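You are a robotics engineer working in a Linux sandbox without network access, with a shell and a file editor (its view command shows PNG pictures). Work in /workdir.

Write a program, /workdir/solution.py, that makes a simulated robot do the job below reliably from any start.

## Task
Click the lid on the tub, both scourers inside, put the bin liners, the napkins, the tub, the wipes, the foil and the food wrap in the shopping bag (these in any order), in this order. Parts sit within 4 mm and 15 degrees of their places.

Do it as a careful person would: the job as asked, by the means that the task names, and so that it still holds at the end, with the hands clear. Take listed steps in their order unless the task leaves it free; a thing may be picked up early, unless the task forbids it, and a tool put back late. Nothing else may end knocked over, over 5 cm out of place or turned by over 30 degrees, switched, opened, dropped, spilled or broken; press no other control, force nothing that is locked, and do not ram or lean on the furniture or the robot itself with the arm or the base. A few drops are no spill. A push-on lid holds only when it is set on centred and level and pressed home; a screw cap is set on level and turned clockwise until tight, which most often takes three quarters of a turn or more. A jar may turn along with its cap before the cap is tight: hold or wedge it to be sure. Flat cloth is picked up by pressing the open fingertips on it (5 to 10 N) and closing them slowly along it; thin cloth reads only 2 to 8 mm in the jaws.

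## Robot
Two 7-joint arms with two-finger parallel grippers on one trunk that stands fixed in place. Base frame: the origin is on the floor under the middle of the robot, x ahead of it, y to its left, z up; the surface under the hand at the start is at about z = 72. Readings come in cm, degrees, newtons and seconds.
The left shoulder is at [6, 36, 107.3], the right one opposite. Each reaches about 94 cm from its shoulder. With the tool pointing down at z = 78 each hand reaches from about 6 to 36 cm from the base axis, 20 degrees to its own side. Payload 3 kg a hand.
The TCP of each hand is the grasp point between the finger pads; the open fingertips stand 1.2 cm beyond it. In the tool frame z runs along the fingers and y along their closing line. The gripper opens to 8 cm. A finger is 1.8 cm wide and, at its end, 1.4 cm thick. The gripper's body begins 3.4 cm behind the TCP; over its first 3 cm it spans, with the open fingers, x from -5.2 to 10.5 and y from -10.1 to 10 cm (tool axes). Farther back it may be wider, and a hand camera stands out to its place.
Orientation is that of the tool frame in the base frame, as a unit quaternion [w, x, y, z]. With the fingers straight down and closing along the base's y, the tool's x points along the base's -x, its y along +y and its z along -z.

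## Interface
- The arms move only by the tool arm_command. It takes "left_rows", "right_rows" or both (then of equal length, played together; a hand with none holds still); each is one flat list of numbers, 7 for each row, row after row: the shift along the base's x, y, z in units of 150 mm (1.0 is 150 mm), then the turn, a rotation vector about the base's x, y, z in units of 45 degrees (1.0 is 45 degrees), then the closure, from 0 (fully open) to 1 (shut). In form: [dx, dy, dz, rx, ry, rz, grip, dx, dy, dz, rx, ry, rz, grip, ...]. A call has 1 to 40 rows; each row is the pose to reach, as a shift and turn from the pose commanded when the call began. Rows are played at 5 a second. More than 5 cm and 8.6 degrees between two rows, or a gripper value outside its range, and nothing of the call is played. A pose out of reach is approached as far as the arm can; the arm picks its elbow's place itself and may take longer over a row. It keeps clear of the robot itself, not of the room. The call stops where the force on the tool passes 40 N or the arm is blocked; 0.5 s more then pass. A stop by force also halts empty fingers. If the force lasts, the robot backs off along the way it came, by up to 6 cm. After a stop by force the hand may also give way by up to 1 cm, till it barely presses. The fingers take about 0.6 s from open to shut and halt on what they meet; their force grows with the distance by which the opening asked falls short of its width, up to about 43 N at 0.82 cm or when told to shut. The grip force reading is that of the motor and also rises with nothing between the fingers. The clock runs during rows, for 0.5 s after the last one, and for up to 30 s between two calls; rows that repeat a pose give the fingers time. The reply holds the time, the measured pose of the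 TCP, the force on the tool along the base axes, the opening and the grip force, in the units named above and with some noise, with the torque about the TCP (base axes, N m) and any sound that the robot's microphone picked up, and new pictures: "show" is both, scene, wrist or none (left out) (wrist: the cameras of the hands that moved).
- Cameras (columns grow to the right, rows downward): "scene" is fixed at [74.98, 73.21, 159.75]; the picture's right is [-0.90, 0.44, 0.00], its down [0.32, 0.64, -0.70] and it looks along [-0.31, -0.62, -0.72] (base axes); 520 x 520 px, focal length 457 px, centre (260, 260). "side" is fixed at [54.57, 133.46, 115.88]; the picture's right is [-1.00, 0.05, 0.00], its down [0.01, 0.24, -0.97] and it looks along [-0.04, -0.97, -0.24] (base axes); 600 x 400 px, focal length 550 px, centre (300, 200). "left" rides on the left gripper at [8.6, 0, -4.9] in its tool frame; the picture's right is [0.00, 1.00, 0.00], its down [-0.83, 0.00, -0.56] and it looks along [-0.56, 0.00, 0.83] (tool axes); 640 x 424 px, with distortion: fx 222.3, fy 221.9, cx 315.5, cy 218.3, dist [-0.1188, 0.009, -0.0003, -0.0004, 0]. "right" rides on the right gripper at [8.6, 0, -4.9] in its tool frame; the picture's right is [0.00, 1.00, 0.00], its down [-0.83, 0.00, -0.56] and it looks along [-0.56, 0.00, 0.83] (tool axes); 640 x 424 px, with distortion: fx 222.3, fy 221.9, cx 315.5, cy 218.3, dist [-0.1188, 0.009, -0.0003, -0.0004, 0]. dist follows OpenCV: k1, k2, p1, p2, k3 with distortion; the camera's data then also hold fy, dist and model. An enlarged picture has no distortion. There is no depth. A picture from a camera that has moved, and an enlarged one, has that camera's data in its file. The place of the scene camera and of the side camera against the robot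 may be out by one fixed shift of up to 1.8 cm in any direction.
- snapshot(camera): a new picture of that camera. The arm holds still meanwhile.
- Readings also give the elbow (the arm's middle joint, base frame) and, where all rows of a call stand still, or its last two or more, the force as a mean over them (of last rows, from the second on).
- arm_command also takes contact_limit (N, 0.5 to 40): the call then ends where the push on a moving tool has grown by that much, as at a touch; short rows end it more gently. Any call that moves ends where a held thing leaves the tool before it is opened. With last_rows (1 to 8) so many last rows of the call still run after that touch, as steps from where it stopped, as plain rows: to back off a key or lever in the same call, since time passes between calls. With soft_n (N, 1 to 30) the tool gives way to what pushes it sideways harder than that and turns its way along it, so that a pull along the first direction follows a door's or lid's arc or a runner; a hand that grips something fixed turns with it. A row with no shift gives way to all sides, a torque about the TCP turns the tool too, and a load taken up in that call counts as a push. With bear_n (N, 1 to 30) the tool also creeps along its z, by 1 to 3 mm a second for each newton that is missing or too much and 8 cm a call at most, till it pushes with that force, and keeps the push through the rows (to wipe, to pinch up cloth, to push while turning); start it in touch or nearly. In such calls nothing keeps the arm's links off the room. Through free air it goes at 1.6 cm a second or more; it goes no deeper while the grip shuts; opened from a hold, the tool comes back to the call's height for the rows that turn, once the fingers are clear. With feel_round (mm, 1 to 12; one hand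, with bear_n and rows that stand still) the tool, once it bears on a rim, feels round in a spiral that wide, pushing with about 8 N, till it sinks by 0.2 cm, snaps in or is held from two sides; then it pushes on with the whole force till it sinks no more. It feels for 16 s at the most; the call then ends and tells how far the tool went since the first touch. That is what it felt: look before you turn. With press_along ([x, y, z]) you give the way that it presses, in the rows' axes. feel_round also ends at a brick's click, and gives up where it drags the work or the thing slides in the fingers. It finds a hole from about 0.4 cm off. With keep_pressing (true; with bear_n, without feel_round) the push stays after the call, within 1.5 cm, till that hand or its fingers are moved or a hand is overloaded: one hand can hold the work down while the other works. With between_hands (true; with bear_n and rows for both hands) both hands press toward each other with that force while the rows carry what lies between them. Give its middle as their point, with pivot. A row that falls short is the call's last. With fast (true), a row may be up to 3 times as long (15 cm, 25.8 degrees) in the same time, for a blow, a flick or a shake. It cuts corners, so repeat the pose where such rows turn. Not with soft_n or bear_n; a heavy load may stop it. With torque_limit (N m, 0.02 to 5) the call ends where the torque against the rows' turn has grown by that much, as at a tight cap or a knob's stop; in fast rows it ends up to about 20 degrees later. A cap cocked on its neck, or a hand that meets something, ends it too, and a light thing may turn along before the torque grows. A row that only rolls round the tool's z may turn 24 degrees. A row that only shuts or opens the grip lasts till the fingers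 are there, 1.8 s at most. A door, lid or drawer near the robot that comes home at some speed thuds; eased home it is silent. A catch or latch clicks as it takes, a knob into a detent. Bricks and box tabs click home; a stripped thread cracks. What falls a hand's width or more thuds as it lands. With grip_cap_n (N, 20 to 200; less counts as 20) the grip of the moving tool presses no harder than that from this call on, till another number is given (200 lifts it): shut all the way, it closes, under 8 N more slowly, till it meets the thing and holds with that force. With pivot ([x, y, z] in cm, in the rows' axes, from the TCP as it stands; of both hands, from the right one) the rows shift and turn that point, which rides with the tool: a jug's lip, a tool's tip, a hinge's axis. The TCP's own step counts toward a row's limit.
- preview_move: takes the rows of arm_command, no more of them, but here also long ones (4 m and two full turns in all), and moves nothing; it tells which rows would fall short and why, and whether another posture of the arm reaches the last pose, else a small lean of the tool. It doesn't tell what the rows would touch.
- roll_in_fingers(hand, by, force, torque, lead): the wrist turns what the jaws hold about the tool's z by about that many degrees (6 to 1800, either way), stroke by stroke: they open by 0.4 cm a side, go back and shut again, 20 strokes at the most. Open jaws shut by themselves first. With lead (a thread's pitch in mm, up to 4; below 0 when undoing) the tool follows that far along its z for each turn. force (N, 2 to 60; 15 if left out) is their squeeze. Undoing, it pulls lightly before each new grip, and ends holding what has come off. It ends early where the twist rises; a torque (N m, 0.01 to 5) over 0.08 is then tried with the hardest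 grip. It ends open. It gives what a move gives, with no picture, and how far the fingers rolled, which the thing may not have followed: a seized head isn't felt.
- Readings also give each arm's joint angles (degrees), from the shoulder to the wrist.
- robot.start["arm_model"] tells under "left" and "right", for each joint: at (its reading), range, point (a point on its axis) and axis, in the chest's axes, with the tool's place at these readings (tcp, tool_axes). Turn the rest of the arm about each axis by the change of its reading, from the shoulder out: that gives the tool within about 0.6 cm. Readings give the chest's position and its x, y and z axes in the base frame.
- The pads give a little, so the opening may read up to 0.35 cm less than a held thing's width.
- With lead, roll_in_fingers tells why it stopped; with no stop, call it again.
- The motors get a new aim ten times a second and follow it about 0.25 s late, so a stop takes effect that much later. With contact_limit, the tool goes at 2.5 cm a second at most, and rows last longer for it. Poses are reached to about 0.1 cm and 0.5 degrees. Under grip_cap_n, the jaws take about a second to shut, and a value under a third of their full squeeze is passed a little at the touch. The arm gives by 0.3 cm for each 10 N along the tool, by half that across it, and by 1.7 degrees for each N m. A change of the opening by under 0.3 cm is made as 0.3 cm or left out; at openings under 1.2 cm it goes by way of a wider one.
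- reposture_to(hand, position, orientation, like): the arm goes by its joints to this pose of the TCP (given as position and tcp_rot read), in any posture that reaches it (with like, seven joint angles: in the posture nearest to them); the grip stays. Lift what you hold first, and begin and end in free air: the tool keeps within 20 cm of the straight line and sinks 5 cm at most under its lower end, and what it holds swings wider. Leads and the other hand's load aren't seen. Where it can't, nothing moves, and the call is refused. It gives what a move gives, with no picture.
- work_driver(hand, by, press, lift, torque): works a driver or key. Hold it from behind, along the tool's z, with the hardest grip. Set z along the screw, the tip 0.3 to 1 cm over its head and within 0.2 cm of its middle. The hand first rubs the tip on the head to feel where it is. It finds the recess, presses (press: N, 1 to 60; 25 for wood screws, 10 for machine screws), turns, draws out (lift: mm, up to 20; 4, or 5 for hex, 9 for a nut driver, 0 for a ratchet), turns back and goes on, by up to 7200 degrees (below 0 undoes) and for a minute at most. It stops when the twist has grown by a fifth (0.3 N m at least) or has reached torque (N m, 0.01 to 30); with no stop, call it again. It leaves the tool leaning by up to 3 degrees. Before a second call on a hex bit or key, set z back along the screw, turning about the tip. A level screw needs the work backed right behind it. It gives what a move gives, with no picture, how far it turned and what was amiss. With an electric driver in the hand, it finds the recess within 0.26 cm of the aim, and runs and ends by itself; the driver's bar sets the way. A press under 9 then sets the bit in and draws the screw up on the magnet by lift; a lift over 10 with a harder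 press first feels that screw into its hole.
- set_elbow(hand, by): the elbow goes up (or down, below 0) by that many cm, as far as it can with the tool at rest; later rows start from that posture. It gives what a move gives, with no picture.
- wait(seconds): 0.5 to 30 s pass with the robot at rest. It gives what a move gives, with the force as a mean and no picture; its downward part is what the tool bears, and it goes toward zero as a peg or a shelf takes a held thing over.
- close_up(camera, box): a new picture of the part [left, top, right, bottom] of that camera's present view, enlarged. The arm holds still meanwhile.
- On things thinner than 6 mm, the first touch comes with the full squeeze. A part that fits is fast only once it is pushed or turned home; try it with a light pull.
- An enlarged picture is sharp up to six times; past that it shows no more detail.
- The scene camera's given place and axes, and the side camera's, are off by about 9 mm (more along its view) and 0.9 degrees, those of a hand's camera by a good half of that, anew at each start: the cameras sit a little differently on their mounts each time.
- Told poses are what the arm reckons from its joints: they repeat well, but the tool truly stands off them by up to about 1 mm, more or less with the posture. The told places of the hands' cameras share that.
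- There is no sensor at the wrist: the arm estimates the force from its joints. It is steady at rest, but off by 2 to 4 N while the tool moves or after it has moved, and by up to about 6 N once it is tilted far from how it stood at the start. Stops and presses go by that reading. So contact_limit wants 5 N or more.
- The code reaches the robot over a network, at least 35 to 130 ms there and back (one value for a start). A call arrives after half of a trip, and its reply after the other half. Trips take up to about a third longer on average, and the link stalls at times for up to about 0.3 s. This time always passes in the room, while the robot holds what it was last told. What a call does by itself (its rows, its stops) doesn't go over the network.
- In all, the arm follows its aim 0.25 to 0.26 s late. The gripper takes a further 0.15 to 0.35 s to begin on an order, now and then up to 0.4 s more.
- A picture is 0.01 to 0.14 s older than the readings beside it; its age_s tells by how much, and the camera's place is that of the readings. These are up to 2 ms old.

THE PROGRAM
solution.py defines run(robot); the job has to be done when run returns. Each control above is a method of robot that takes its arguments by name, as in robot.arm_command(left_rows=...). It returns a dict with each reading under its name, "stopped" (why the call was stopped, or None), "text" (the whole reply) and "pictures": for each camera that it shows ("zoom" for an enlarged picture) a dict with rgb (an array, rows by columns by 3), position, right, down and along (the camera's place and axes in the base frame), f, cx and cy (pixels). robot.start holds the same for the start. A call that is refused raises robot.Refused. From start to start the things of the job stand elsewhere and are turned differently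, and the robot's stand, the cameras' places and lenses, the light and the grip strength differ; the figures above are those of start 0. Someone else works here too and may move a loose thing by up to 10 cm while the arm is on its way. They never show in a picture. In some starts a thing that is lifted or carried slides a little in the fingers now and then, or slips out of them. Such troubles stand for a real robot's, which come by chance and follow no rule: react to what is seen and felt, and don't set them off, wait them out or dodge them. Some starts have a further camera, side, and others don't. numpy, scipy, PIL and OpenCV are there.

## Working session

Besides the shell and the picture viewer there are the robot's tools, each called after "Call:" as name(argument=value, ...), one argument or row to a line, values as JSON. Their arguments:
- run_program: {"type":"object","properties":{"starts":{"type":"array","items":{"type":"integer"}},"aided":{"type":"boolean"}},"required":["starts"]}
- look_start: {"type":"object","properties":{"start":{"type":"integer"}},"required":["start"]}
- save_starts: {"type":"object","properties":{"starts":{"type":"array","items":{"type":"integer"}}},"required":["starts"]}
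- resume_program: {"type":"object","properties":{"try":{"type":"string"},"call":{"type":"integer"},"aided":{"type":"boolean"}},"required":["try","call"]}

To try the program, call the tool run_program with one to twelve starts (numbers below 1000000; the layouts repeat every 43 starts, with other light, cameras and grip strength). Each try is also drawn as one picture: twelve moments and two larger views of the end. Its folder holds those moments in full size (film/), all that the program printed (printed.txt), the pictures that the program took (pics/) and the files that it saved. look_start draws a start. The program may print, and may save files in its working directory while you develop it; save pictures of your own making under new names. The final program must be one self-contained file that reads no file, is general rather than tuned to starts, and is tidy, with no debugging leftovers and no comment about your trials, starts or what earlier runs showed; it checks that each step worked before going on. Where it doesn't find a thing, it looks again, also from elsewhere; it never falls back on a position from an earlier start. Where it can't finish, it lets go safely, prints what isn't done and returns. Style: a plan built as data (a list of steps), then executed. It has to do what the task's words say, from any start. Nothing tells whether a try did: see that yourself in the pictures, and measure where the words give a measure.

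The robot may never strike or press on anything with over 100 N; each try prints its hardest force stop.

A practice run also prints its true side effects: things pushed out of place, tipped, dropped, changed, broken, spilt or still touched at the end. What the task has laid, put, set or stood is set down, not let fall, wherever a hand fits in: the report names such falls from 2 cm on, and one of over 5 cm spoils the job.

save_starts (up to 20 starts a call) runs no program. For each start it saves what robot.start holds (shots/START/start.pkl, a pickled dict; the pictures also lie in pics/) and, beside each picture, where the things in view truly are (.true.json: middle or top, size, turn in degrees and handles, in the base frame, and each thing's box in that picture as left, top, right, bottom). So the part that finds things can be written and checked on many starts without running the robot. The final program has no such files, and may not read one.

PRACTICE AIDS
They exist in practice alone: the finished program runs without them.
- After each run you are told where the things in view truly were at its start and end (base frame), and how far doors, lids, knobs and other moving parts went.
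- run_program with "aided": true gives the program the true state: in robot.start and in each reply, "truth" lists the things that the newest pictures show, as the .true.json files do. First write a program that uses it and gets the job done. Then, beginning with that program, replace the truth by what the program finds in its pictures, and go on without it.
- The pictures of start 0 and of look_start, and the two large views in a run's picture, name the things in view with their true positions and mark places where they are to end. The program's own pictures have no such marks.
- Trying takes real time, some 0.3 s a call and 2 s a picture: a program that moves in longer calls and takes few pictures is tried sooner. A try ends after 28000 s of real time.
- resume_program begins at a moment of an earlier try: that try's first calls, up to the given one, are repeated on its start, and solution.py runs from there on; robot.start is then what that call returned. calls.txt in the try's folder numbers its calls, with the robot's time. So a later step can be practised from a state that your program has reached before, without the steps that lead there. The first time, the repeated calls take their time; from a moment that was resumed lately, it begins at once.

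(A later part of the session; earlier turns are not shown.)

```bash
cd /workdir; cat src/f_job.py
```

```text
# --------------------------------------------------------------------------- the job

TRIES = 5
LID_LEAD = 0.35


@dataclass
class Load:
    """The thing in the working hand."""
    name: str
    solid: Solid
    grip: Grip
    facing: float = 1.0     # -1 where its heading is opposite to the hand's


class Job:
    def __init__(self, robot):
        self.robot = robot
        self.world = World()
        self.arms = Arms(robot)
        self.planner = Planner(self.world, self.arms)
        self.eyes = Eyes(robot, self.world, self.arms)
        self.load = None
        self.round = 0      # how often the present step has been tried before

    # ---- getting about and finding things

    def approach(self, choose):
        """Go to the way that choose(last choice) gives, looking and choosing anew until it holds."""
        arms, way = self.arms, None
        for _ in range(8):
            last, way = way, choose(way)
            if way is None:
                return None
            hand, here = way.hand, arms.pose[way.hand]
            looked, in_bag = last and last.hand == hand, way.goal and way.goal.in_bag
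            if looked and not in_bag and here.is_near(last.hover, 1.0, 5) and way.end.is_near(last.end, 1.0, 5):
                way = replace(way, high=last.high, hover=last.hover)
            lookout = way.high if in_bag else way.hover
            if looked and here.is_near(lookout, 2.0, 10):
                arms.go(hand, lookout)
                arms.way = way
                return way
            if looked and here.is_near(way.high, 6.0, 20):
                arms.go(hand, way.high, lookout)
                arms.way = way
            elif (hand == arms.working and arms.way and lookout is way.hover
                  and self.planner.is_clear(hand, here, way.hover, self.load)):
                arms.go(hand, way.hover)
                arms.way = way
            else:
                arms.travel(hand, way.high)
                if not self.load:
                    arms.open(hand, MAX_OPENING)
            self.eyes.observe(hand, self.load)
        raise Setback('the place keeps changing')

    def look_round(self, targets, height, is_enough, slant=0.45):
        """Look down at one point after another, each time from a new side, till it is enough."""
        cameras = []
        for target in targets:
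            if is_enough():
                break
            self.arms.leave()
            view = self.planner.viewpoint(target, height, slant, cameras)
            if view:
                self.arms.travel(*view)
                cameras.append(self.eyes.observe(view[0]))
        return is_enough()

    def find(self, name):
        """Where the thing lies; one that has been lost is looked for, first where it was."""
        world = self.world
        if not world.knows(name) and not self.load:
            targets = [world.table.outer([x, y, 0]) for y, x in product((32, -32, 48, -48, 0), (-14, 14))]
            if name in world.loose:
                last = world.loose[name].centre * [1, 1, 0] + TABLE_Z * UP
                targets = [last] * 3 + sorted(targets, key=lambda target: np.linalg.norm(target - last))
            height, slant = ((38, 0.45), (30, 0.15), (45, 0.6))[self.round % 3]
            self.look_round(targets, height, lambda: world.knows(name) or name not in world.unbagged(), slant)
        if not world.knows(name):
            raise Setback(f'the {name} is not to be seen on the table')
        return world.loose[name]

    def look_into_bag(self, is_enough):
        return self.look_round([self.world.bag.centre] * 3, 45, is_enough, slant=0.15)

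    # ---- taking and setting down

    def take(self, name, goals, limit=np.inf):
        """Take the thing in a grip that also serves one of the goals(); False if there is none."""
        def choose(last):
            self.find(name)
            return self.planner.transfer(name, goals(), limit, last)

        way = self.approach(choose)
        if way is None:
            return False
        self.descend(way, name)
        if not self.arms.clasp(way.hand, KINDS[name]):
            raise Setback(f'the fingers missed the {name}', name)
        self.world.drooping = None
        solid = self.world.loose.pop(name)
        self.load = Load(name, solid, way.grip.carrying(solid), np.sign(heading(solid.yaw) @ heading(way.end.yaw)))
        self.arms.play(way.hand, [way.end.raised(0.7), way.end.towards(way.near, 0.55), way.near])
        self.check_load()
        self.arms.go(way.hand, way.hover, step=2.0)
        return True

    def descend(self, way, name):
        """Lower the open fingers round the thing."""
        self.arms.open(way.hand, way.opening)
        self.arms.go(way.hand, way.near, step=2.5)
        if self.arms.feel(way.hand, way.end) > 0.35:
            raise Setback(f'the fingers met something over the {name}', name)

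    def check_load(self):
        if not self.arms.holds(self.arms.working):
            raise Setback(f'the {self.load.name} slipped out')
        if self.load.name == 'closed tub' and not self.is_latched():
            raise Setback('the lid came off')

    def bring(self, goals):
        """Carry the load to just over one of the goals(); returns the way, or None."""
        hand = self.arms.working

        def choose(_):
            self.check_load()
            return self.planner.placement(self.load.name, hand, self.load.grip, goals())

        way = self.approach(choose)
        if way:
            self.arms.go(hand, way.hover, way.near, way.end.shifted(1.5 * UP), step=2.5)
            self.check_load()
        return way

    def release(self, way, below):
        """Lower the load till it touches or is that far below its place, let go and draw back."""
        self.arms.feel(way.hand, way.end.shifted(-below * UP), step=0.25)
        self.arms.open(way.hand, way.opening)
        self.load = None
        self.arms.go(way.hand, way.near, step=1.5)
        self.arms.go(way.hand, way.hover, step=2.5)

    def set_down(self, goals):
        """Set the load down at one of the goals(); False if the hand can reach none."""
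        name = self.load.name
        way = self.bring(goals)
        if way is None:
            return False
        there = replace(way.goal.solid, doubt=UNCHECKED)
        if way.goal.in_bag:
            self.world.pack(name, there)
        else:
            self.world.loose[name] = there
        self.release(way, -0.1 if KINDS[name].tilt else 0.6 if way.goal.in_bag else 0.1)
        if way.goal.in_bag:
            self.arms.leave()
        self.eyes.observe(way.hand)
        return True

    def put_aside(self):
        load = self.load
        here = load.grip.held(load.solid, self.arms.pose[self.arms.working])
        spots = self.planner.free_spots(load.name, here, tuple(SHOULDERS))
        if not self.set_down(lambda: spots):
            raise Setback(f'there is no free place for the {load.name}')

    def make_handy(self, name, hands):
        """Move the thing to where one of the hands has free access: carry it, or else push it."""
        spots = self.planner.free_spots(name, self.find(name), hands)
        plan = None if self.take(name, lambda: spots, limit=12.0) else self.planner.shove(name)
        if plan is None:
            if not self.load and not self.take(name, lambda: spots):
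                raise Setback(f'no hand can get at the {name}', name)
            if not self.set_down(lambda: spots):
                self.put_aside()
            return
        way, push = plan
        self.arms.travel(way.hand, way.high)
        self.arms.open(way.hand, way.opening)
        self.arms.way = way
        self.arms.go(way.hand, way.hover, way.near, step=2.5)
        if self.arms.feel(way.hand, way.end) < 0.8:
            self.arms.feel(way.hand, way.end.shifted(push), step=0.5, force=10)
            self.world.loose[name] = replace(self.world.loose[name].shifted(push), doubt=UNCHECKED)
            self.arms.go(way.hand, self.arms.pose[way.hand].shifted(6 * UP - 0.5 * unit(push)), step=2.0)
            self.arms.way = None
        self.arms.leave()
        self.eyes.observe(way.hand)

    def fetch(self, name, goals):
        """Get the thing into a hand that can take it to one of the goals()."""
        for _ in range(4):
            if self.take(name, goals, limit=7.0):
                return
            grip = Grip(0.0, self.find(name).size[2] / 2 - KINDS[name].depth, 0.0)
            able = [hand for hand in SHOULDERS
                    if next(self.planner.ways_to_put(name, hand, grip, goals()), None)] or list(SHOULDERS)
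            if any(self.planner.is_handy(name, self.find(name), hand) for hand in able):
                break
            self.make_handy(name, able)
        if not self.take(name, goals):
            raise Setback(f'no hand can take the {name} to its place', name)

    def bring_to_tub(self, name, goals):
        """Get the tub into the open, and the thing to just over one of the goals() on it."""
        for _ in range(4):
            tub = self.find('tub')
            if not any(self.planner.is_handy('tub', tub, hand) for hand in SHOULDERS):
                self.make_handy('tub', tuple(SHOULDERS))
        self.fetch(name, goals)
        way = self.bring(goals)
        if way is None:
            raise Setback('the tub is out of reach')
        return way

    # ---- the steps of the plan

    def survey(self):
        world = self.world
        for hand in SHOULDERS:
            self.eyes.observe(hand, picture=None if self.arms.working else self.robot.start['pictures'][hand])
        if not self.look_round([vec(50, y, TABLE_Z) for y in (0, 25, -25)], 50, lambda: world.table):
            raise Setback('the table is not to be seen')
        targets = [world.table.outer([x, y, 0]) for x, y in product((-9, 9), (0, 20, -20, 40, -40))]
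        if not self.look_round(targets, 45, lambda: world.bag, slant=0.15):
            raise Setback('the bag is not to be seen')
        self.look_into_bag(lambda: world.bag.doubt < 0.5)
        for side in (-1, 1):
            self.look_round([world.table.outer([0, 33 * side, 0])], 45, lambda: False)

    def is_bag_found(self):
        return self.world.bag

    def find_things(self):
        for name in self.world.unbagged():
            self.find(name)

    def are_things_found(self):
        return all(name in self.world.loose for name in self.world.unbagged())

    def seat_scourer(self, _):
        def pockets():
            self.find('tub')
            return [Goal(world.pocket(end).shifted(0.5 * UP), beside=('tub',))
                    for end in (1, -1) if end not in world.seated.values()]

        world = self.world
        name = next(name for name in SCOURERS if name not in world.seated)
        way = self.bring_to_tub(name, pockets)
        world.lose(name, way.goal.solid)
        self.release(way, 0.0)
        self.eyes.observe(way.hand)
        self.look_round([world.loose['tub'].centre] * 3, 26, lambda: name in world.seated or world.knows(name))

    def are_seated(self, number):
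        return len(self.world.seated) >= number

    def set_lid_on(self):
        """Lay the lid on the tub, a little off along it so that a known end sinks over the neck."""
        def seat():
            tub = self.find('tub')
            if not self.are_seated(len(SCOURERS)):
                raise Setback('a scourer is not in its pocket')
            return [Goal(KINDS['lid'].at(*tub.outer([LID_LEAD, 0, 0])[:2], tub.yaw, tub.top), beside=('tub',))]

        way = self.bring_to_tub('lid', seat)
        self.world.cover()
        self.arms.sounds.clear()
        self.release(way, -0.08)
        self.eyes.observe(way.hand)

    def is_covered(self):
        return self.world.covered

    def over_tub(self, depth):
        """Bring a hand upright over the covered tub; returns its way down to that depth."""
        way = self.approach(lambda _: self.planner.first_followable(
            self.planner.ways_straight_down('closed tub', self.find('closed tub'), SHOULDERS, depth)))
        if way is None:
            raise Setback('the tub is out of reach')
        return way

    def click_lid(self):
        """Work the loose lid home from either end; one that will not go is taken off again."""
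        for direction in (-1, 1):
            way = self.over_tub(2.3)
            self.slide_lid(way, direction)
            self.press_lid(way)
            if self.is_latched():
                self.eyes.observe(way.hand)
                return
        way = self.over_tub(0.5)
        self.descend(way, 'closed tub')
        self.arms.clasp(way.hand, KINDS['lid'])
        self.hold_bare_lid()
        self.arms.go(way.hand, way.near, way.hover, step=2.0)
        raise Setback('the lid does not click')

    def slide_lid(self, way, direction):
        """Centre the lid on the tub between the jaws, then slide it till it drags the tub along."""
        arms, hand, kind, tub = self.arms, way.hand, KINDS['closed tub'], self.world.loose['closed tub']
        self.descend(way, 'closed tub')
        arms.clasp(hand, kind)
        arms.open(hand, 6.3)
        upper = way.end.shifted(1.6 * UP)
        arms.go(hand, upper, step=1.0)
        arms.clasp(hand, kind)
        slide = direction * 0.9 * heading(tub.yaw)
        arms.go(hand, upper.shifted(slide + 0.05 * UP), step=0.25)
        arms.open(hand, 6.6)
        self.world.loose['closed tub'] = replace(tub.shifted(slide), doubt=UNCHECKED)

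    def press_lid(self, way):
        arms, hand, tub = self.arms, way.hand, self.world.loose['closed tub']
        top = replace(way.end, at=tub.outer([0, 0, tub.size[2] / 2 + FINGERTIP]))
        arms.go(hand, top.shifted(1.5 * UP), step=1.5)
        arms.open(hand, 3.0)
        arms.go(hand, top.shifted(0.6 * UP), step=0.5)
        for force in (24, 36):
            if not self.is_latched():
                arms.feel(hand, top.shifted(-1.5 * UP), step=0.12, force=force)
                arms.go(hand, top.shifted(0.9 * UP), step=0.5)
        arms.go(hand, way.hover, step=2.5)
        arms.open(hand, MAX_OPENING)

    def hold_bare_lid(self):
        """Note that the hand has the lid without the tub."""
        self.world.uncover()
        lid = self.world.loose.pop('lid')
        self.load = Load('lid', lid, Grip(0.0, lid.size[2] / 2 - KINDS['lid'].depth, 0.0))

    def is_latched(self):
        return self.world.covered and self.arms.sounds[-1:] == ['snap']

    def look_at_handles(self):
        self.world.drooping = None
        self.look_into_bag(lambda: self.world.drooping is not None)

    def fold_handle_out(self):
        world, arms = self.world, self.arms
        world.bag = replace(world.bag, doubt=UNCHECKED)
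        self.look_at_handles()
        if not world.drooping:
            return
        plan = self.planner.handle_arc(world.drooping[0])
        if plan is None:
            raise Setback('no hand reaches the handle')
        hand, (above, pinch, *arc, clear) = plan
        arms.travel(hand, above)
        arms.open(hand, 5.6)
        arms.go(hand, pinch, step=2.5)
        arms.shut(hand)
        arms.play(hand, [pose for a, b in zip([pinch] + arc, arc) for pose in between(a, b, 2.0, 7.0)])
        arms.open(hand, MAX_OPENING)
        arms.go(hand, clear, step=2.5)
        world.bag = replace(world.bag, doubt=UNCHECKED)
        self.look_at_handles()

    def is_opening_free(self):
        return self.world.drooping == [] or not self.world.loose

    def put_in_bag(self, name):
        def places():
            return self.round < 2 and self.planner.bag_goals(name) or self.planner.bag_goals(name, anywhere=True)

        self.fetch(name, places)
        if not self.set_down(places):
            raise Setback(f'there is no way into the bag for the {name}, held as it is')
        self.look_at_handles()
        if not self.look_into_bag(lambda: self.world.packed[name].doubt < UNCHECKED):
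            print(f'Set down in the bag, but not to be made out there: the {name}')

    def is_bagged(self, name):
        return name in self.world.packed

    # ---- carrying the plan out

    def recover(self):
        """After a setback: hold nothing, stand clear and see what has happened."""
        arms, world, hand, load = self.arms, self.world, self.arms.working, self.load
        if hand is None:
            return
        if load and (not arms.holds(hand) or load.name == 'closed tub' and not self.is_latched()):
            world.lose(load.name, load.grip.held(load.solid, arms.pose[hand]))
            self.load = None
            if arms.holds(hand):
                self.hold_bare_lid()
        if self.load:
            self.put_aside()
        arms.open(hand, max(arms.width(hand), arms.way.opening) if arms.way else MAX_OPENING)
        arms.leave()
        arms.open(hand, MAX_OPENING)
        self.eyes.observe(hand)

    def withdraw(self):
        self.arms.leave()
        if self.arms.working:
            self.arms.go(self.arms.working, PARKED[self.arms.working])

    def attempt(self, action, *arguments):
        """Whether the action ran through without a setback."""
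        try:
            action(self, *arguments)
            return True
        except (Setback, self.robot.Refused) as setback:
            print(f'Setback: {setback}')
            suspect = getattr(setback, 'suspect', None)
            if suspect in self.world.loose:
                self.world.lose(suspect, self.world.loose[suspect])
            return False

    def carry_out(self, plan):
        """Work on the first step that is not done till none is left; returns those not done."""
        def undone():
            return [step for step in plan if not step.is_done(self, *step.arguments)]

        tries = Counter()
        while True:
            step = next((step for step in undone() if step.vital or tries[step] < TRIES), None)
            if step is None or tries[step] == TRIES:
                return undone()
            self.round = tries[step]
            tries[step] += 1
            if not self.attempt(step.action, *step.arguments):
                if not any(self.attempt(Job.recover) for _ in range(TRIES)):
                    return undone()


@dataclass(frozen=True)
class Step:
    title: str
    action: object
    is_done: object
    arguments: tuple = ()
    vital: bool = True      # whether the later steps have to wait for it


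PLAN = [
    Step('find the bag', Job.survey, Job.is_bag_found),
    Step('find the things', Job.find_things, Job.are_things_found, vital=False),
    Step('seat the first scourer', Job.seat_scourer, Job.are_seated, (1,)),
    Step('seat the second scourer', Job.seat_scourer, Job.are_seated, (2,)),
    Step('set the lid on the tub', Job.set_lid_on, Job.is_covered),
    Step('click the lid home', Job.click_lid, Job.is_latched),
    Step('fold the handles out of the way', Job.fold_handle_out, Job.is_opening_free, vital=False),
    *(Step(f'bag the {name}', Job.put_in_bag, Job.is_bagged, (name,), vital=False) for name in SLOTS),
]


def run(robot):
    job = Job(robot)
    undone = job.carry_out(PLAN)
    job.attempt(Job.withdraw)
    print('Not done: ' + '; '.join(step.title for step in undone) if undone else 'Done.')
```

```bash
cd /workdir; cat src/e_eyes.py
```

```text
# --------------------------------------------------------------------------- seeing

# Hue, its tolerance and the least saturation of each product colour.
COLOURS = {'blue': (219, 14, 0.3), 'pale blue': (222, 22, 0.09), 'amber': (46, 7, 0.35), 'yellow': (56, 9, 0.25),
           'lime': (92, 22, 0.25), 'green': (146, 22, 0.16), 'teal': (192, 16, 0.13)}
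CAMERA_AXIS = unit(vec(-0.56, 0.0, 0.83))
STRONG_MATCH, GOOD_MATCH, POOR_MATCH = 0.78, 0.58, 0.4
SHAPE_SLACK = 0.3       # how far a real outline may stray from its model


def ramp(values, low, high):
    return np.clip((values - low) / (high - low), 0, 1)


def camera_roll(degrees):
    return Rotation.from_rotvec(degrees * CAMERA_AXIS, degrees=True).as_matrix()


class View:
    """One picture of a hand camera: its geometry, and maps of the cues that tell things apart.

    The mounting is how the camera sits off its told place: a shift in the tool's frame, and a roll.
    """

    def __init__(self, picture, pose, mounting=(0.0, 0.0, 0.0, 0.0)):
        self.pose = pose
        turn = pose.axes @ camera_roll(mounting[3]) @ pose.axes.T
        self.eye = picture['position'] + pose.axes @ mounting[:3]
        self.axes = np.array([picture['right'], picture['down'], picture['along']]) @ turn.T
        self.lens = np.array([[picture['f'], 0, picture['cx']], [0, picture['fy'], picture['cy']], [0, 0, 1]])
        self.distortion = np.asarray(picture['dist'], float)
        rgb = cv2.GaussianBlur(picture['rgb'].astype(np.float32), (0, 0), 0.8) + 4
        sample = rgb[:2 * len(rgb) // 3:4, ::4].reshape(-1, 3)
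        sample = sample[sample.sum(1) >= np.percentile(sample.sum(1), 40)]
        cast = np.median(sample / sample.mean(1, keepdims=True), axis=0)
        self.rgb = rgb / (cast * np.median(sample.mean(1)))
        self.hsv = cv2.cvtColor(self.rgb, cv2.COLOR_RGB2HSV)
        self.light = np.log(self.rgb.mean(2))
        self.cues = {'dark': -self.light, **dict.fromkeys(('light', 'edge', 'crease'), 3 * self.light)}

    def cue(self, name):
        if name not in self.cues:
            hue, saturation = self.hsv[..., 0], self.hsv[..., 1]
            if name == 'black':
                cue = ramp(-self.light, 0.5, 1.3) * (1 - ramp(saturation, 0.15, 0.3))
            elif name == 'steel':
                grain = np.abs(self.light - cv2.GaussianBlur(self.light, (0, 0), 2.0))
                grain = cv2.morphologyEx(grain, cv2.MORPH_CLOSE, np.ones((3, 3)))
                cue = ramp(cv2.medianBlur(grain, 5), 0.02, 0.08) * (1 - ramp(saturation, 0.15, 0.3))
            else:
                middle, tolerance, least = COLOURS[name]
                off = np.abs(nearest_turn(hue - middle, 0))
                cue = (1 - ramp(off, 0.6 * tolerance, 1.4 * tolerance)) * ramp(saturation, 0.4 * least, 1.6 * least)
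            self.cues[name] = cue.astype(np.float32)
        return self.cues[name]

    def sample(self, cue, pixels):
        return cv2.remap(self.cue(cue), pixels.astype(np.float32), None, cv2.INTER_LINEAR,
                         borderMode=cv2.BORDER_REPLICATE)

    def project(self, points):
        ahead = (points - self.eye) @ self.axes.T
        flat = ahead[:, :2] / np.maximum(ahead[:, 2:], 0.1)
        spread = (flat ** 2).sum(1, keepdims=True)
        flat = flat * (1 + self.distortion[0] * spread + self.distortion[1] * spread ** 2)
        return flat * self.lens.diagonal()[:2] + self.lens[:2, 2]

    def on_level(self, pixels, z):
        """Where the rays through the pixels meet that height; far off for those that do not."""
        flat = cv2.undistortPoints(np.reshape(pixels, (-1, 1, 2)).astype(float), self.lens, self.distortion)[:, 0]
        rays = np.column_stack([flat, np.ones(len(flat))]) @ self.axes
        return self.eye + rays * (z - self.eye[2]) / np.minimum(rays[:, 2:], -0.01)

    def in_frame(self, pixels):
        return ((pixels > 3) & (pixels < np.subtract(self.light.shape[::-1], 4))).all(1)

    def outline(self, corners, number):
        """Points along the outline of a convex shape as this camera sees it, and their tangents."""
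        rays = corners - self.eye
        ahead = unit((rays / np.linalg.norm(rays, axis=1, keepdims=True)).mean(0))
        right = unit(np.cross(self.axes[1], ahead))
        flat = rays @ np.transpose([right, np.cross(ahead, right)]) / np.maximum(rays @ ahead, 0.01)[:, None]
        ring = corners[cv2.convexHull(flat.astype(np.float32), returnPoints=False)[:, 0]]
        sides = np.roll(ring, -1, axis=0) - ring
        lengths = np.linalg.norm(sides, axis=1)
        along = (np.arange(number) + 0.5) * lengths.sum() / number
        side = np.searchsorted(lengths.cumsum(), along)
        tangents = sides[side] / lengths[side, None]
        return ring[side] + tangents * (along - (lengths.cumsum() - lengths)[side])[:, None], tangents

    def steps(self, cue, pixels, normals, offsets):
        """How well the cue steps down going outwards, at half-pixel offsets along each normal."""
        def beside(by):
            return self.sample(cue, pixels[:, None] + (offsets + by)[:, None] * normals[:, None])

        step = beside(-1.5) - beside(1.5)
        if cue == 'crease':
            step = np.minimum(beside(-3.5), beside(3.5) + 0.1) - beside(0.0)
        step = np.abs(step) if cue == 'edge' else np.maximum(step, 0)
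        return 1.3 * step / (step + 0.35)


@dataclass
class Match:
    values: np.ndarray = None
    score: float = 0.0      # how much of the outlines in sight the picture bears out
    weakest: float = 0.0    # the score of the part that fits worst
    seen: float = 0.0       # how much is in sight of the part that is most hidden
    solid: Solid = None

    @property
    def merit(self):
        return (self.score + self.weakest) / 2 * min(1.0, 0.55 + 0.55 * self.seen)

    @property
    def is_sure(self):
        return self.merit > GOOD_MATCH and self.solid.doubt < UNCHECKED

    def merged(self, known, period=180):
        """The place that the match and what was known give together, unless the thing has moved."""
        if known is None:
            return self.solid
        solid = replace(self.solid, yaw=nearest_turn(self.solid.yaw, known.yaw, period))
        shift, turn = known.centre - solid.centre, known.yaw - solid.yaw
        moved = np.linalg.norm(shift) + np.radians(abs(turn)) * abs(solid.size[0] - solid.size[1]) / 2
        if moved > 2 * (solid.doubt + known.doubt):
            return solid
        share = 1 / (1 + (known.doubt / solid.doubt) ** 4)
        return replace(solid, centre=solid.centre + share * shift, yaw=solid.yaw + share * turn,
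                       doubt=min(solid.doubt, known.doubt), proof=max(solid.proof, known.proof))


@lru_cache(maxsize=None)
def lattice(dimensions):
    return np.array(sorted(product(range(-4, 5), repeat=dimensions), key=np.linalg.norm), float)


def match(view, parts, place, values, spans, in_sight, rounds=4):
    """Search ever more finely for the values that lay the parts' outlines on the picture.

    Each part is a cue and the corners of a convex shape; place(values) gives their turn and shift.
    """
    values, strides, found = np.array(values, float), np.array(spans, float) / 4, None
    start, trials = values, lattice(len(values))
    for _ in range(rounds):
        turn, shift = place(values)
        points, tangents = (np.vstack(rows) for rows in zip(*(view.outline(corners @ turn.T + shift, 60)
                                                              for _, corners in parts)))
        pixels = view.project(points)
        shown = view.in_frame(pixels) & in_sight(points)
        if shown.mean() < 0.15:
            return Match(values)
        points, pixels, part = points[shown], pixels[shown], np.flatnonzero(shown) // 60
        normals = (view.project(points + 0.01 * tangents[shown]) - pixels) @ [[0, -1], [1, 0]]
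        normals /= np.linalg.norm(normals, axis=1, keepdims=True) + 1e-9
        own = (points - shift) @ turn
        moves = np.array([5 * ((view.project(own @ moved.T + to) - pixels) * normals).sum(1)
                          for moved, to in map(place, values + np.diag(strides) / 5)])
        reach = int(min(8 * np.abs(moves).sum(0).max() + 2, 200))
        offsets = np.arange(-reach, reach + 1) / 2
        steps = np.vstack([view.steps(parts[i][0], pixels[part == i], normals[part == i], offsets)
                           for i in np.unique(part)])
        slack = max(1.5 * np.linalg.norm(moves, axis=0).mean(),
                    SHAPE_SLACK * view.lens[0, 0] / np.linalg.norm(points - view.eye, axis=1).mean())
        hill = -(np.arange(-int(2 * slack), int(2 * slack) + 1)[None] / (2 * slack)) ** 2
        steps = ndimage.grey_dilation(steps, structure=0.8 * hill, mode='nearest')
        index = np.clip(np.rint(2 * trials @ moves).astype(int) + reach, 0, 2 * reach)
        support = steps[np.arange(len(steps)), index]
        tried = values + trials * strides
        best = (support.mean(1) - 0.01 * (((tried - start) / spans) ** 2).sum(1)).argmax()
        values, support = tried[best], support[best]
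        scores = [support[part == i].mean() for i in np.unique(part) if (part == i).sum() >= 12]
        found = Match(values, support.mean(), min(scores, default=0.0), shown.reshape(-1, 60).mean(1).min())
        strides = strides / 2.6
    return found


def slab(length, width, heights, radius=0.0, shift=0.0):
    """Corners of a block with rounded upright edges."""
    arc = [radius * (heading(angle)[:2] - 1) + [length / 2, width / 2] for angle in (0, 30, 60, 90)]
    return np.unique([(shift + a * x, b * y, z) for x, y in arc for a in (1, -1) for b in (1, -1) for z in heights], axis=0)


def drum(start, end, radius):
    return np.array([(x, *(radius * heading(angle)[:2])) for x in (start, end) for angle in range(0, 360, 15)])


def ball(radius, height):
    return np.vstack([drum(z, z, np.sqrt(radius ** 2 - z ** 2))[::2, ::-1] for z in np.linspace(-height, height, 9) / 2])


TUB = np.vstack([slab(10.6, 5.6, (-1.05, 0.45), 0.8), slab(10.1, 5.2, (1.05,), 0.8)])
SCOURER = [('steel', ball(2.25, 3.4)), ('edge', ball(1.9, 3.4))]
LINERS = np.vstack([drum(-4.2, 4.2, 2.2), drum(-3.9, 3.9, 2.5)])
NAPKINS = slab(10.7, 5.3, (-1.9, 1.9), 0.3)
# The outlines by which each thing is known, about its middle; the first is the one searched for.
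LOOKS = {
    'tub': [('blue', TUB)],
    'lid': [('amber', slab(4.9, 2.2, (1.45,)))],
    'closed tub': [('amber', slab(4.9, 2.2, (2.2,))), ('pale blue', TUB - 1.15 * UP)],
    'first scourer': SCOURER,
    'second scourer': SCOURER,
    'bin liners': [('black', LINERS), ('edge', LINERS)],
    'napkins': [('teal', NAPKINS), ('edge', NAPKINS)],
    'wipes': [('lime', np.vstack([slab(12.5, 5.7, (0.0,)), slab(8.8, 5.0, (-1.4, 1.4))]))],
    'foil': [('green', slab(4.9, 4.0, (2.1,), shift=8.25)), ('edge', slab(21.4, 4.2, (2.1,)))],
    'food wrap': [('yellow', drum(3.0, 10.3, 2.1)), ('edge', drum(-10.3, 10.3, 2.1))],
}
MARKED = ('lid', 'foil', 'food wrap')       # things whose first outline is a mark on their top
BAG_LOOK = [('light', slab(19.9, 30.1, (-8.9,))), ('crease', slab(20.6, 30.8, (-8.9,)))]
HANDLE_LOOK = [('light', np.array([(-2.3 + 7.1 * x, 7.2 * y, 7.9 - 3.0 * x)
                                   for x, y, _ in map(heading, range(-90, 91, 15))]))]
TABLE_LOOK = [('light', slab(*TABLE.size[:2], (0.0,)))]
PADS = [('dark', np.array(list(product((0.87,), side * vec(4.0, 4.9), (-0.5, 0.94))))) for side in (1, -1)]


def best_of(matches):
    return max(matches, key=lambda found: found.merit, default=Match())


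class Sight:
    """What one picture shows of the world."""

    def __init__(self, view, world, opening, load):
        self.view, self.world = view, world
        self.hand = [Solid(vec(0, 0, -7.0), 0.0, vec(4.4, 20.4, 7.2))]
        self.hand += [Solid(vec(0, side * (opening / 2 + out), z), 0.0, vec(2.2, width, height))
                      for side in (1, -1) for out, width, z, height in ((0.7, 1.8, 0.1, 2.6), (1.8, 2.0, -2.3, 2.6))]
        self.held = [replace(load.grip.held(load.solid, view.pose), size=load.solid.size + 0.8)] if load else []

    def past_hand(self, points):
        pose = self.view.pose
        eye, points = ((part - pose.at) @ pose.axes for part in (self.view.eye, points))
        return ~np.any([box.hides(eye, points) for box in self.hand], axis=0)

    def past_bag(self, points):
        bag, eye = self.world.bag, self.view.eye
        if bag is None:
            return True
        at_rim = points + (eye - points) * ((bag.top - points[:, 2]) / (eye[2] - points[:, 2]))[:, None]
        through_top = (np.abs(bag.inner(at_rim)[:, :2]) < bag.size[:2] / 2 - 0.7).all(1) & (eye[2] > bag.top)
        return np.where(bag.distance(points) < 0.2, through_top, ~bag.hides(eye, points, 0.3))

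    def past_things(self, *ignored):
        """A test of which points nothing hides, but for the things named."""
        world = self.world
        solids = self.held + [solid for solid in world.others(*ignored) if solid.doubt < LOST]
        solids += [world.from_bag(solid) for name, solid in world.packed.items() if name not in ignored]

        def in_sight(points):
            shown = self.past_hand(points) & ('bag' in ignored or self.past_bag(points))
            for solid in solids:
                shown &= ~solid.hides(self.view.eye, points, -0.2)
            return shown
        return in_sight

    def fit(self, parts, solid, span, in_sight, rounds=4, turn=10.0, pivot=0.0):
        """Shift and turn a level solid, about a point along it, till its outlines match."""
        def place(values):
            return about(2, values[2]), vec(*values[:2], solid.centre[2]) - pivot * heading(values[2])

        found = match(self.view, parts, place, [*solid.outer([pivot, 0, 0])[:2], solid.yaw], (span, span, turn),
                      in_sight, rounds)
        centre = place(found.values)[1]
        away = self.view.eye - centre
        doubt = (0.05 + 0.006 * (away @ away) / max(away[2], 1.0)) / max(found.seen, 0.1) ** 2
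        found.solid = replace(solid, centre=centre, yaw=found.values[2], doubt=doubt, proof=found.merit)
        return found

    def best_fit(self, parts, guesses, span, in_sight, turn=10.0, pivot=0.0):
        rough = sorted((self.fit(parts, guess, span, in_sight, 1, turn, pivot) for guess in guesses),
                       key=lambda found: -found.merit)
        return best_of(self.fit(parts, found.solid, span / 2, in_sight, 4, turn, pivot) for found in rough[:4])

    def table(self):
        guesses = [TABLE.at(x, y, 0.0) for x in range(40, 91, 10) for y in range(-40, 41, 10)]
        return self.best_fit(TABLE_LOOK, guesses, 6.0, self.past_hand, turn=4.0)

    def bag(self):
        """Match the bag's floor, which shows from above the opening and keeps its shape."""
        known, eye, in_sight = self.world.bag, self.view.eye, self.past_things('bag')
        if eye[2] < TRAVEL_Z or known and (np.abs(known.inner(eye)[:2]) > known.size[:2] / 2 + 4).any():
            return Match()
        found = self.fit(BAG_LOOK, known, 1.5, in_sight, turn=3.0) if known else Match()
        if found.merit < GOOD_MATCH:
            guesses = [BAG.at(*eye[:2] + (x, y), self.world.table.yaw + turn)
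                       for x, y, turn in product(range(-12, 13, 4), range(-16, 17, 4), (0, 14, -14))]
            found = self.best_fit(BAG_LOOK, guesses, 2.6, in_sight, turn=8.0)
        if found.merit < GOOD_MATCH + 0.06:
            return Match()
        from_high = eye[2] > found.solid.top + 20 and found.seen > 0.85
        return replace(found, solid=replace(found.solid, doubt=0.3 if from_high else 0.9))

    def drooping_handles(self):
        """The handles whose bows lie over the opening; None unless seen from high above it."""
        def droops(bag):
            return self.fit(HANDLE_LOOK, bag, 1.2, lambda points: bag.inner(points)[:, 0] > -0.8, 2, 4.0).score > 0.78

        bag, eye = self.world.bag, self.view.eye
        if eye[2] < bag.top + 20 or (np.abs(bag.inner(eye)[:2]) > bag.size[:2] / 2 + 2).any():
            return None
        return [side for side, turn in ((1, 0), (-1, 180)) if droops(replace(bag, yaw=bag.yaw + turn))]

    def slides(self, load):
        """The shifts of the held thing along its length that agree with the colour mark on its top."""
        cue, corners = LOOKS[load.name][0]
        solid = load.grip.held(load.solid, self.view.pose)
        half, flanks = solid.size[0] / 2, min(corners[:, 1].max(), 1.6) * np.outer((-1, 1), (0.5, 0.7, 0.9))
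        places = load.grip.along + np.arange(-10.0, 10.0, 0.1)
        points = solid.outer([(x, y, solid.rise(y)) for x, y in product(places, flanks.ravel())])
        pixels = self.view.project(points)
        shown = (self.view.in_frame(pixels) & self.past_hand(points)).reshape(len(places), -1).all(1)
        colour = self.view.sample(cue, pixels[None]).reshape(len(places), *flanks.shape)
        marked = colour[shown].max(2).min(1) > 0.4
        shifts = load.grip.along + np.arange(0.5 - half, half - 0.5, 0.1)
        on_thing = load.facing * (places[shown] - shifts[:, None])
        expected = (corners[:, 0].min() < on_thing) & (on_thing < corners[:, 0].max())
        errors = ((expected != marked) * np.where(np.abs(on_thing) < half, 0.1, 0.03)).sum(1)
        return shifts[errors < min(errors.min() + 0.25, 1.5)]

    def clear_view(self, name):
        return self.past_things(name, *['tub'] * (name in SCOURERS))

    def would_show(self, name, solid):
        """Whether the thing could not be missed, were it there."""
        eye, points = self.view.eye, solid.surface()
        shown = self.view.in_frame(self.view.project(points)) & self.clear_view(name)(points)
        for handle in self.world.handles():
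            shown &= ~handle.hides(eye, points) | (handle.distance(eye) < 0)
        away = eye - solid.centre
        return shown.mean() > 0.8 and away @ away < 65 * away[2]

    def track(self, name, solid, span=1.5):
        """Match the thing near where it should be."""
        in_sight = self.clear_view(name)
        fits = [self.fit(LOOKS[name], replace(solid, yaw=solid.yaw + flip), span, in_sight)
                for flip in range(0, KINDS[name].period, 180)]
        if name == 'closed tub' and fits[0].merit < STRONG_MATCH:
            # A lid that is still loose may lie askew, so the tub and the lid's label are matched apart.
            label, tub = (self.fit([part], solid, span, in_sight) for part in LOOKS[name])
            fits.append(replace(tub, weakest=min(label.score, tub.score)))
        return best_of(fits)

    def search(self, name, bottom, is_possible):
        """Match the thing, lying at that height, wherever its colour shows."""
        cue, corners = LOOKS[name][0]
        pivot, kind, in_sight = corners[:, 0].mean(), KINDS[name], self.clear_view(name)
        mask = cv2.morphologyEx((self.view.cue(cue) > 0.5).astype(np.uint8), cv2.MORPH_OPEN, np.ones((3, 3)))
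        pixels = 2 * np.argwhere(mask[::2, ::2])[:, ::-1]
        if len(pixels) < 4:
            return Match()
        spots = self.view.on_level(pixels, bottom + kind.size[2] / 2 + corners[:, 2].mean())
        spots = spots[(self.world.table.distance(spots * [1, 1, 0] + TABLE_Z * UP) < 0.5) & in_sight(spots)]
        _, cell, counts = np.unique(spots[:, :2] // 3.0, axis=0, return_inverse=True, return_counts=True)
        yaws = (0,) if name in SCOURERS else range(0, kind.period, 20)
        shifts = (0.0, -2.8, 2.8) if name == 'bin liners' else (pivot,)
        guesses = []
        for index in np.argsort(-counts)[:24 if name in SCOURERS else 12]:
            middle = spots[cell.ravel() == index].mean(0)
            guesses += [kind.at(*(middle - shift * heading(yaw))[:2], yaw, bottom) for yaw, shift in product(yaws, shifts)]
        found = self.best_fit(LOOKS[name], filter(is_possible, guesses), 2.4, in_sight, 12.0, pivot)
        return found if found.solid and is_possible(found.solid) else Match()


class Eyes:
    """Keeps the world up to date from the hand cameras' pictures."""

    def __init__(self, robot, world, arms):
        self.robot, self.world, self.arms = robot, world, arms
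        self.mountings = {hand: [] for hand in SHOULDERS}

    def calibrate(self, hand, picture):
        """Find how the camera sits on its mount from where the open finger pads show."""
        view = View(picture, self.arms.pose[hand])

        def place(mounting):
            back, axes = camera_roll(-mounting[3]), view.pose.axes
            return axes @ back, view.pose.at + axes @ (CAMERA_AT - back @ (CAMERA_AT + mounting[:3]))

        found = best_of(match(view, PADS, place, (x, y, 0, 0), (0.7, 0.7, 1.3, 1.2), lambda points: True, 5)
                        for x, y in product((-0.8, 0, 0.8), repeat=2))
        if found.score > 0.72:
            self.mountings[hand].append(found.values)

    def observe(self, hand, load=None, picture=None):
        """Take a picture with that hand and learn from it; returns where the camera was."""
        world, opening = self.world, self.arms.width(hand)
        picture = picture or self.robot.snapshot(camera=hand)['pictures'][hand]
        if opening > MAX_OPENING - 0.1 and len(self.mountings[hand]) < 5:
            self.calibrate(hand, picture)
        view = View(picture, self.arms.pose[hand], np.median(self.mountings[hand] or [np.zeros(4)], axis=0))
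        sight = Sight(view, world, opening, load)
        if world.table is None:
            found = sight.table()
            world.table = found.solid if found.merit > GOOD_MATCH else None
        if world.table:
            self.update_bag(sight)
        if load and load.name in MARKED:
            self.update_grip(sight, load)
        if world.bag:
            self.update_things(sight, load and load.name)
        return view.eye

    def update_bag(self, sight):
        world, found = self.world, sight.bag()
        if found.is_sure:
            world.bag = found.merged(world.bag)
        if world.bag and world.drooping is None:
            world.drooping = sight.drooping_handles()

    def update_grip(self, sight, load):
        shifts = sight.slides(load)
        if len(shifts) and np.abs(shifts).min() > 0.8:
            load.grip = replace(load.grip, along=load.grip.along - np.median(shifts))

    def update_things(self, sight, held):
        world = self.world
        names = [name for name in world.unbagged() if name != held]
        for name in sorted(names, key=lambda name: -KINDS[name].size[0]):
            if name not in SCOURERS:
                self.update_loose(sight, name)
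        if 'closed tub' in names and not world.knows('closed tub'):
            self.check_for_bare_tub(sight)
        self.update_scourers(sight, [name for name in SCOURERS if name != held])
        for name, solid in list(world.loose.items()):
            if world.knows(name) and solid.bottom < TABLE_Z + 1 and not self.has_room(name, solid, solid.proof):
                world.lose(name, solid)
        for name in list(world.packed):
            self.update_packed(sight, name)

    def has_room(self, name, solid, proof):
        """Whether the thing could lie there. One thing can pass for part of another, so the
        better proof counts; scourers, which print resembles, give way to all else."""
        world, axis = self.world, solid.outer(np.outer((-0.5, 0, 0.5), (solid.size[0] - solid.size[1], 0, 0)))
        rivals = [other for other in world.others(name, *SCOURERS * (name not in SCOURERS))
                  if other.doubt < LOST and (name in SCOURERS or other.proof >= proof)]
        return world.on_table(solid, -2.0) and all(other.distance(axis).min() > 0.8 for other in rivals + [world.bag])

    def search_table(self, sight, name):
        def is_on_tub(solid):
            return world.loose['tub'].distance(solid.centre) < 2.0 and all(
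                world.pocket(end).distance(solid.centre) > 1.0 for end in world.seated.values())

        world = self.world
        found = sight.search(name, TABLE_Z, lambda solid: self.has_room(name, solid, min(solid.proof, STRONG_MATCH)))
        if name in SCOURERS and world.knows('tub') and not world.knows(name) and not found.is_sure:
            found = sight.search(name, world.loose['tub'].top - 0.5, is_on_tub)
        return found

    def search_bag(self, sight, name):
        def is_inside(solid):
            return self.world.room_in_bag(solid.surface(50.0)) > -1.5

        if self.world.bag.distance(sight.view.eye * [1, 1, 0] + TABLE_Z * UP) > 2:
            return Match()
        layers = {round(solid.top) for solid in self.world.contents()} | {TABLE_Z + BAG_FLOOR}
        return best_of(sight.search(name, bottom, is_inside) for bottom in layers)

    def update_loose(self, sight, name):
        world = self.world
        known = world.loose[name] if world.knows(name) else None
        found = sight.track(name, known) if known else Match()
        unproven = not known or known.proof < STRONG_MATCH
        if found.merit < STRONG_MATCH and (unproven or np.linalg.norm(sight.view.eye - known.centre) < 60):
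            elsewhere = self.search_table(sight, name)
            if elsewhere.is_sure and elsewhere.merit > found.merit + 0.05 and (
                    not known or elsewhere.merit > known.proof + 0.1
                    or np.linalg.norm(elsewhere.solid.centre - known.centre) < 12):
                found = elsewhere
        if found.is_sure:
            world.loose[name] = found.merged(known, KINDS[name].period)
        elif known and found.merit < POOR_MATCH and sight.would_show(name, known):
            world.loose[name] = replace(known, doubt=LOST)
        elif not known and name in SLOTS and name in world.loose:
            found = self.search_bag(sight, name)
            if found.is_sure:
                del world.loose[name]
                world.pack(name, found.solid)

    def check_for_bare_tub(self, sight):
        found = self.search_table(sight, 'tub')
        if found.is_sure and found.merit > STRONG_MATCH:
            self.world.uncover()
            self.world.loose['tub'] = found.solid
            self.update_loose(sight, 'lid')

    def update_scourers(self, sight, names):
        """Note which pockets of the open tub are filled, and follow the scourers that are in none."""
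        world = self.world
        for end in (1, -1) if world.knows('tub') else ():
            pocket = world.pocket(end)
            found = sight.track(SCOURERS[0], pocket, 1.2)
            doubt, off = found.solid.doubt, np.linalg.norm(found.solid.centre - pocket.centre)
            sitter = next((name for name in world.seated if world.seated[name] == end), None)
            missing = [name for name in names if name in world.loose
                       and (not world.knows(name) or pocket.distance(world.loose[name].centre) < 0)]
            if sitter and doubt < 0.25 and (found.merit < 0.47 or found.merit > 0.7 and off > 1.0):
                del world.seated[sitter]
                world.lose(sitter, pocket)
            elif missing and not sitter and doubt < 0.3 and found.merit > 0.5 and off < 0.4 + 2 * doubt:
                del world.loose[missing[0]]
                world.seated[missing[0]] = end
        for name in names:
            if name not in world.seated:
                self.update_loose(sight, name)

    def update_packed(self, sight, name):
        world = self.world
        known = world.from_bag(world.packed[name])
        found = sight.track(name, known, 2.0)
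        if not found.is_sure and known.doubt >= UNCHECKED:
            found = self.search_bag(sight, name)
        if found.is_sure:
            world.pack(name, found.merged(known))
```

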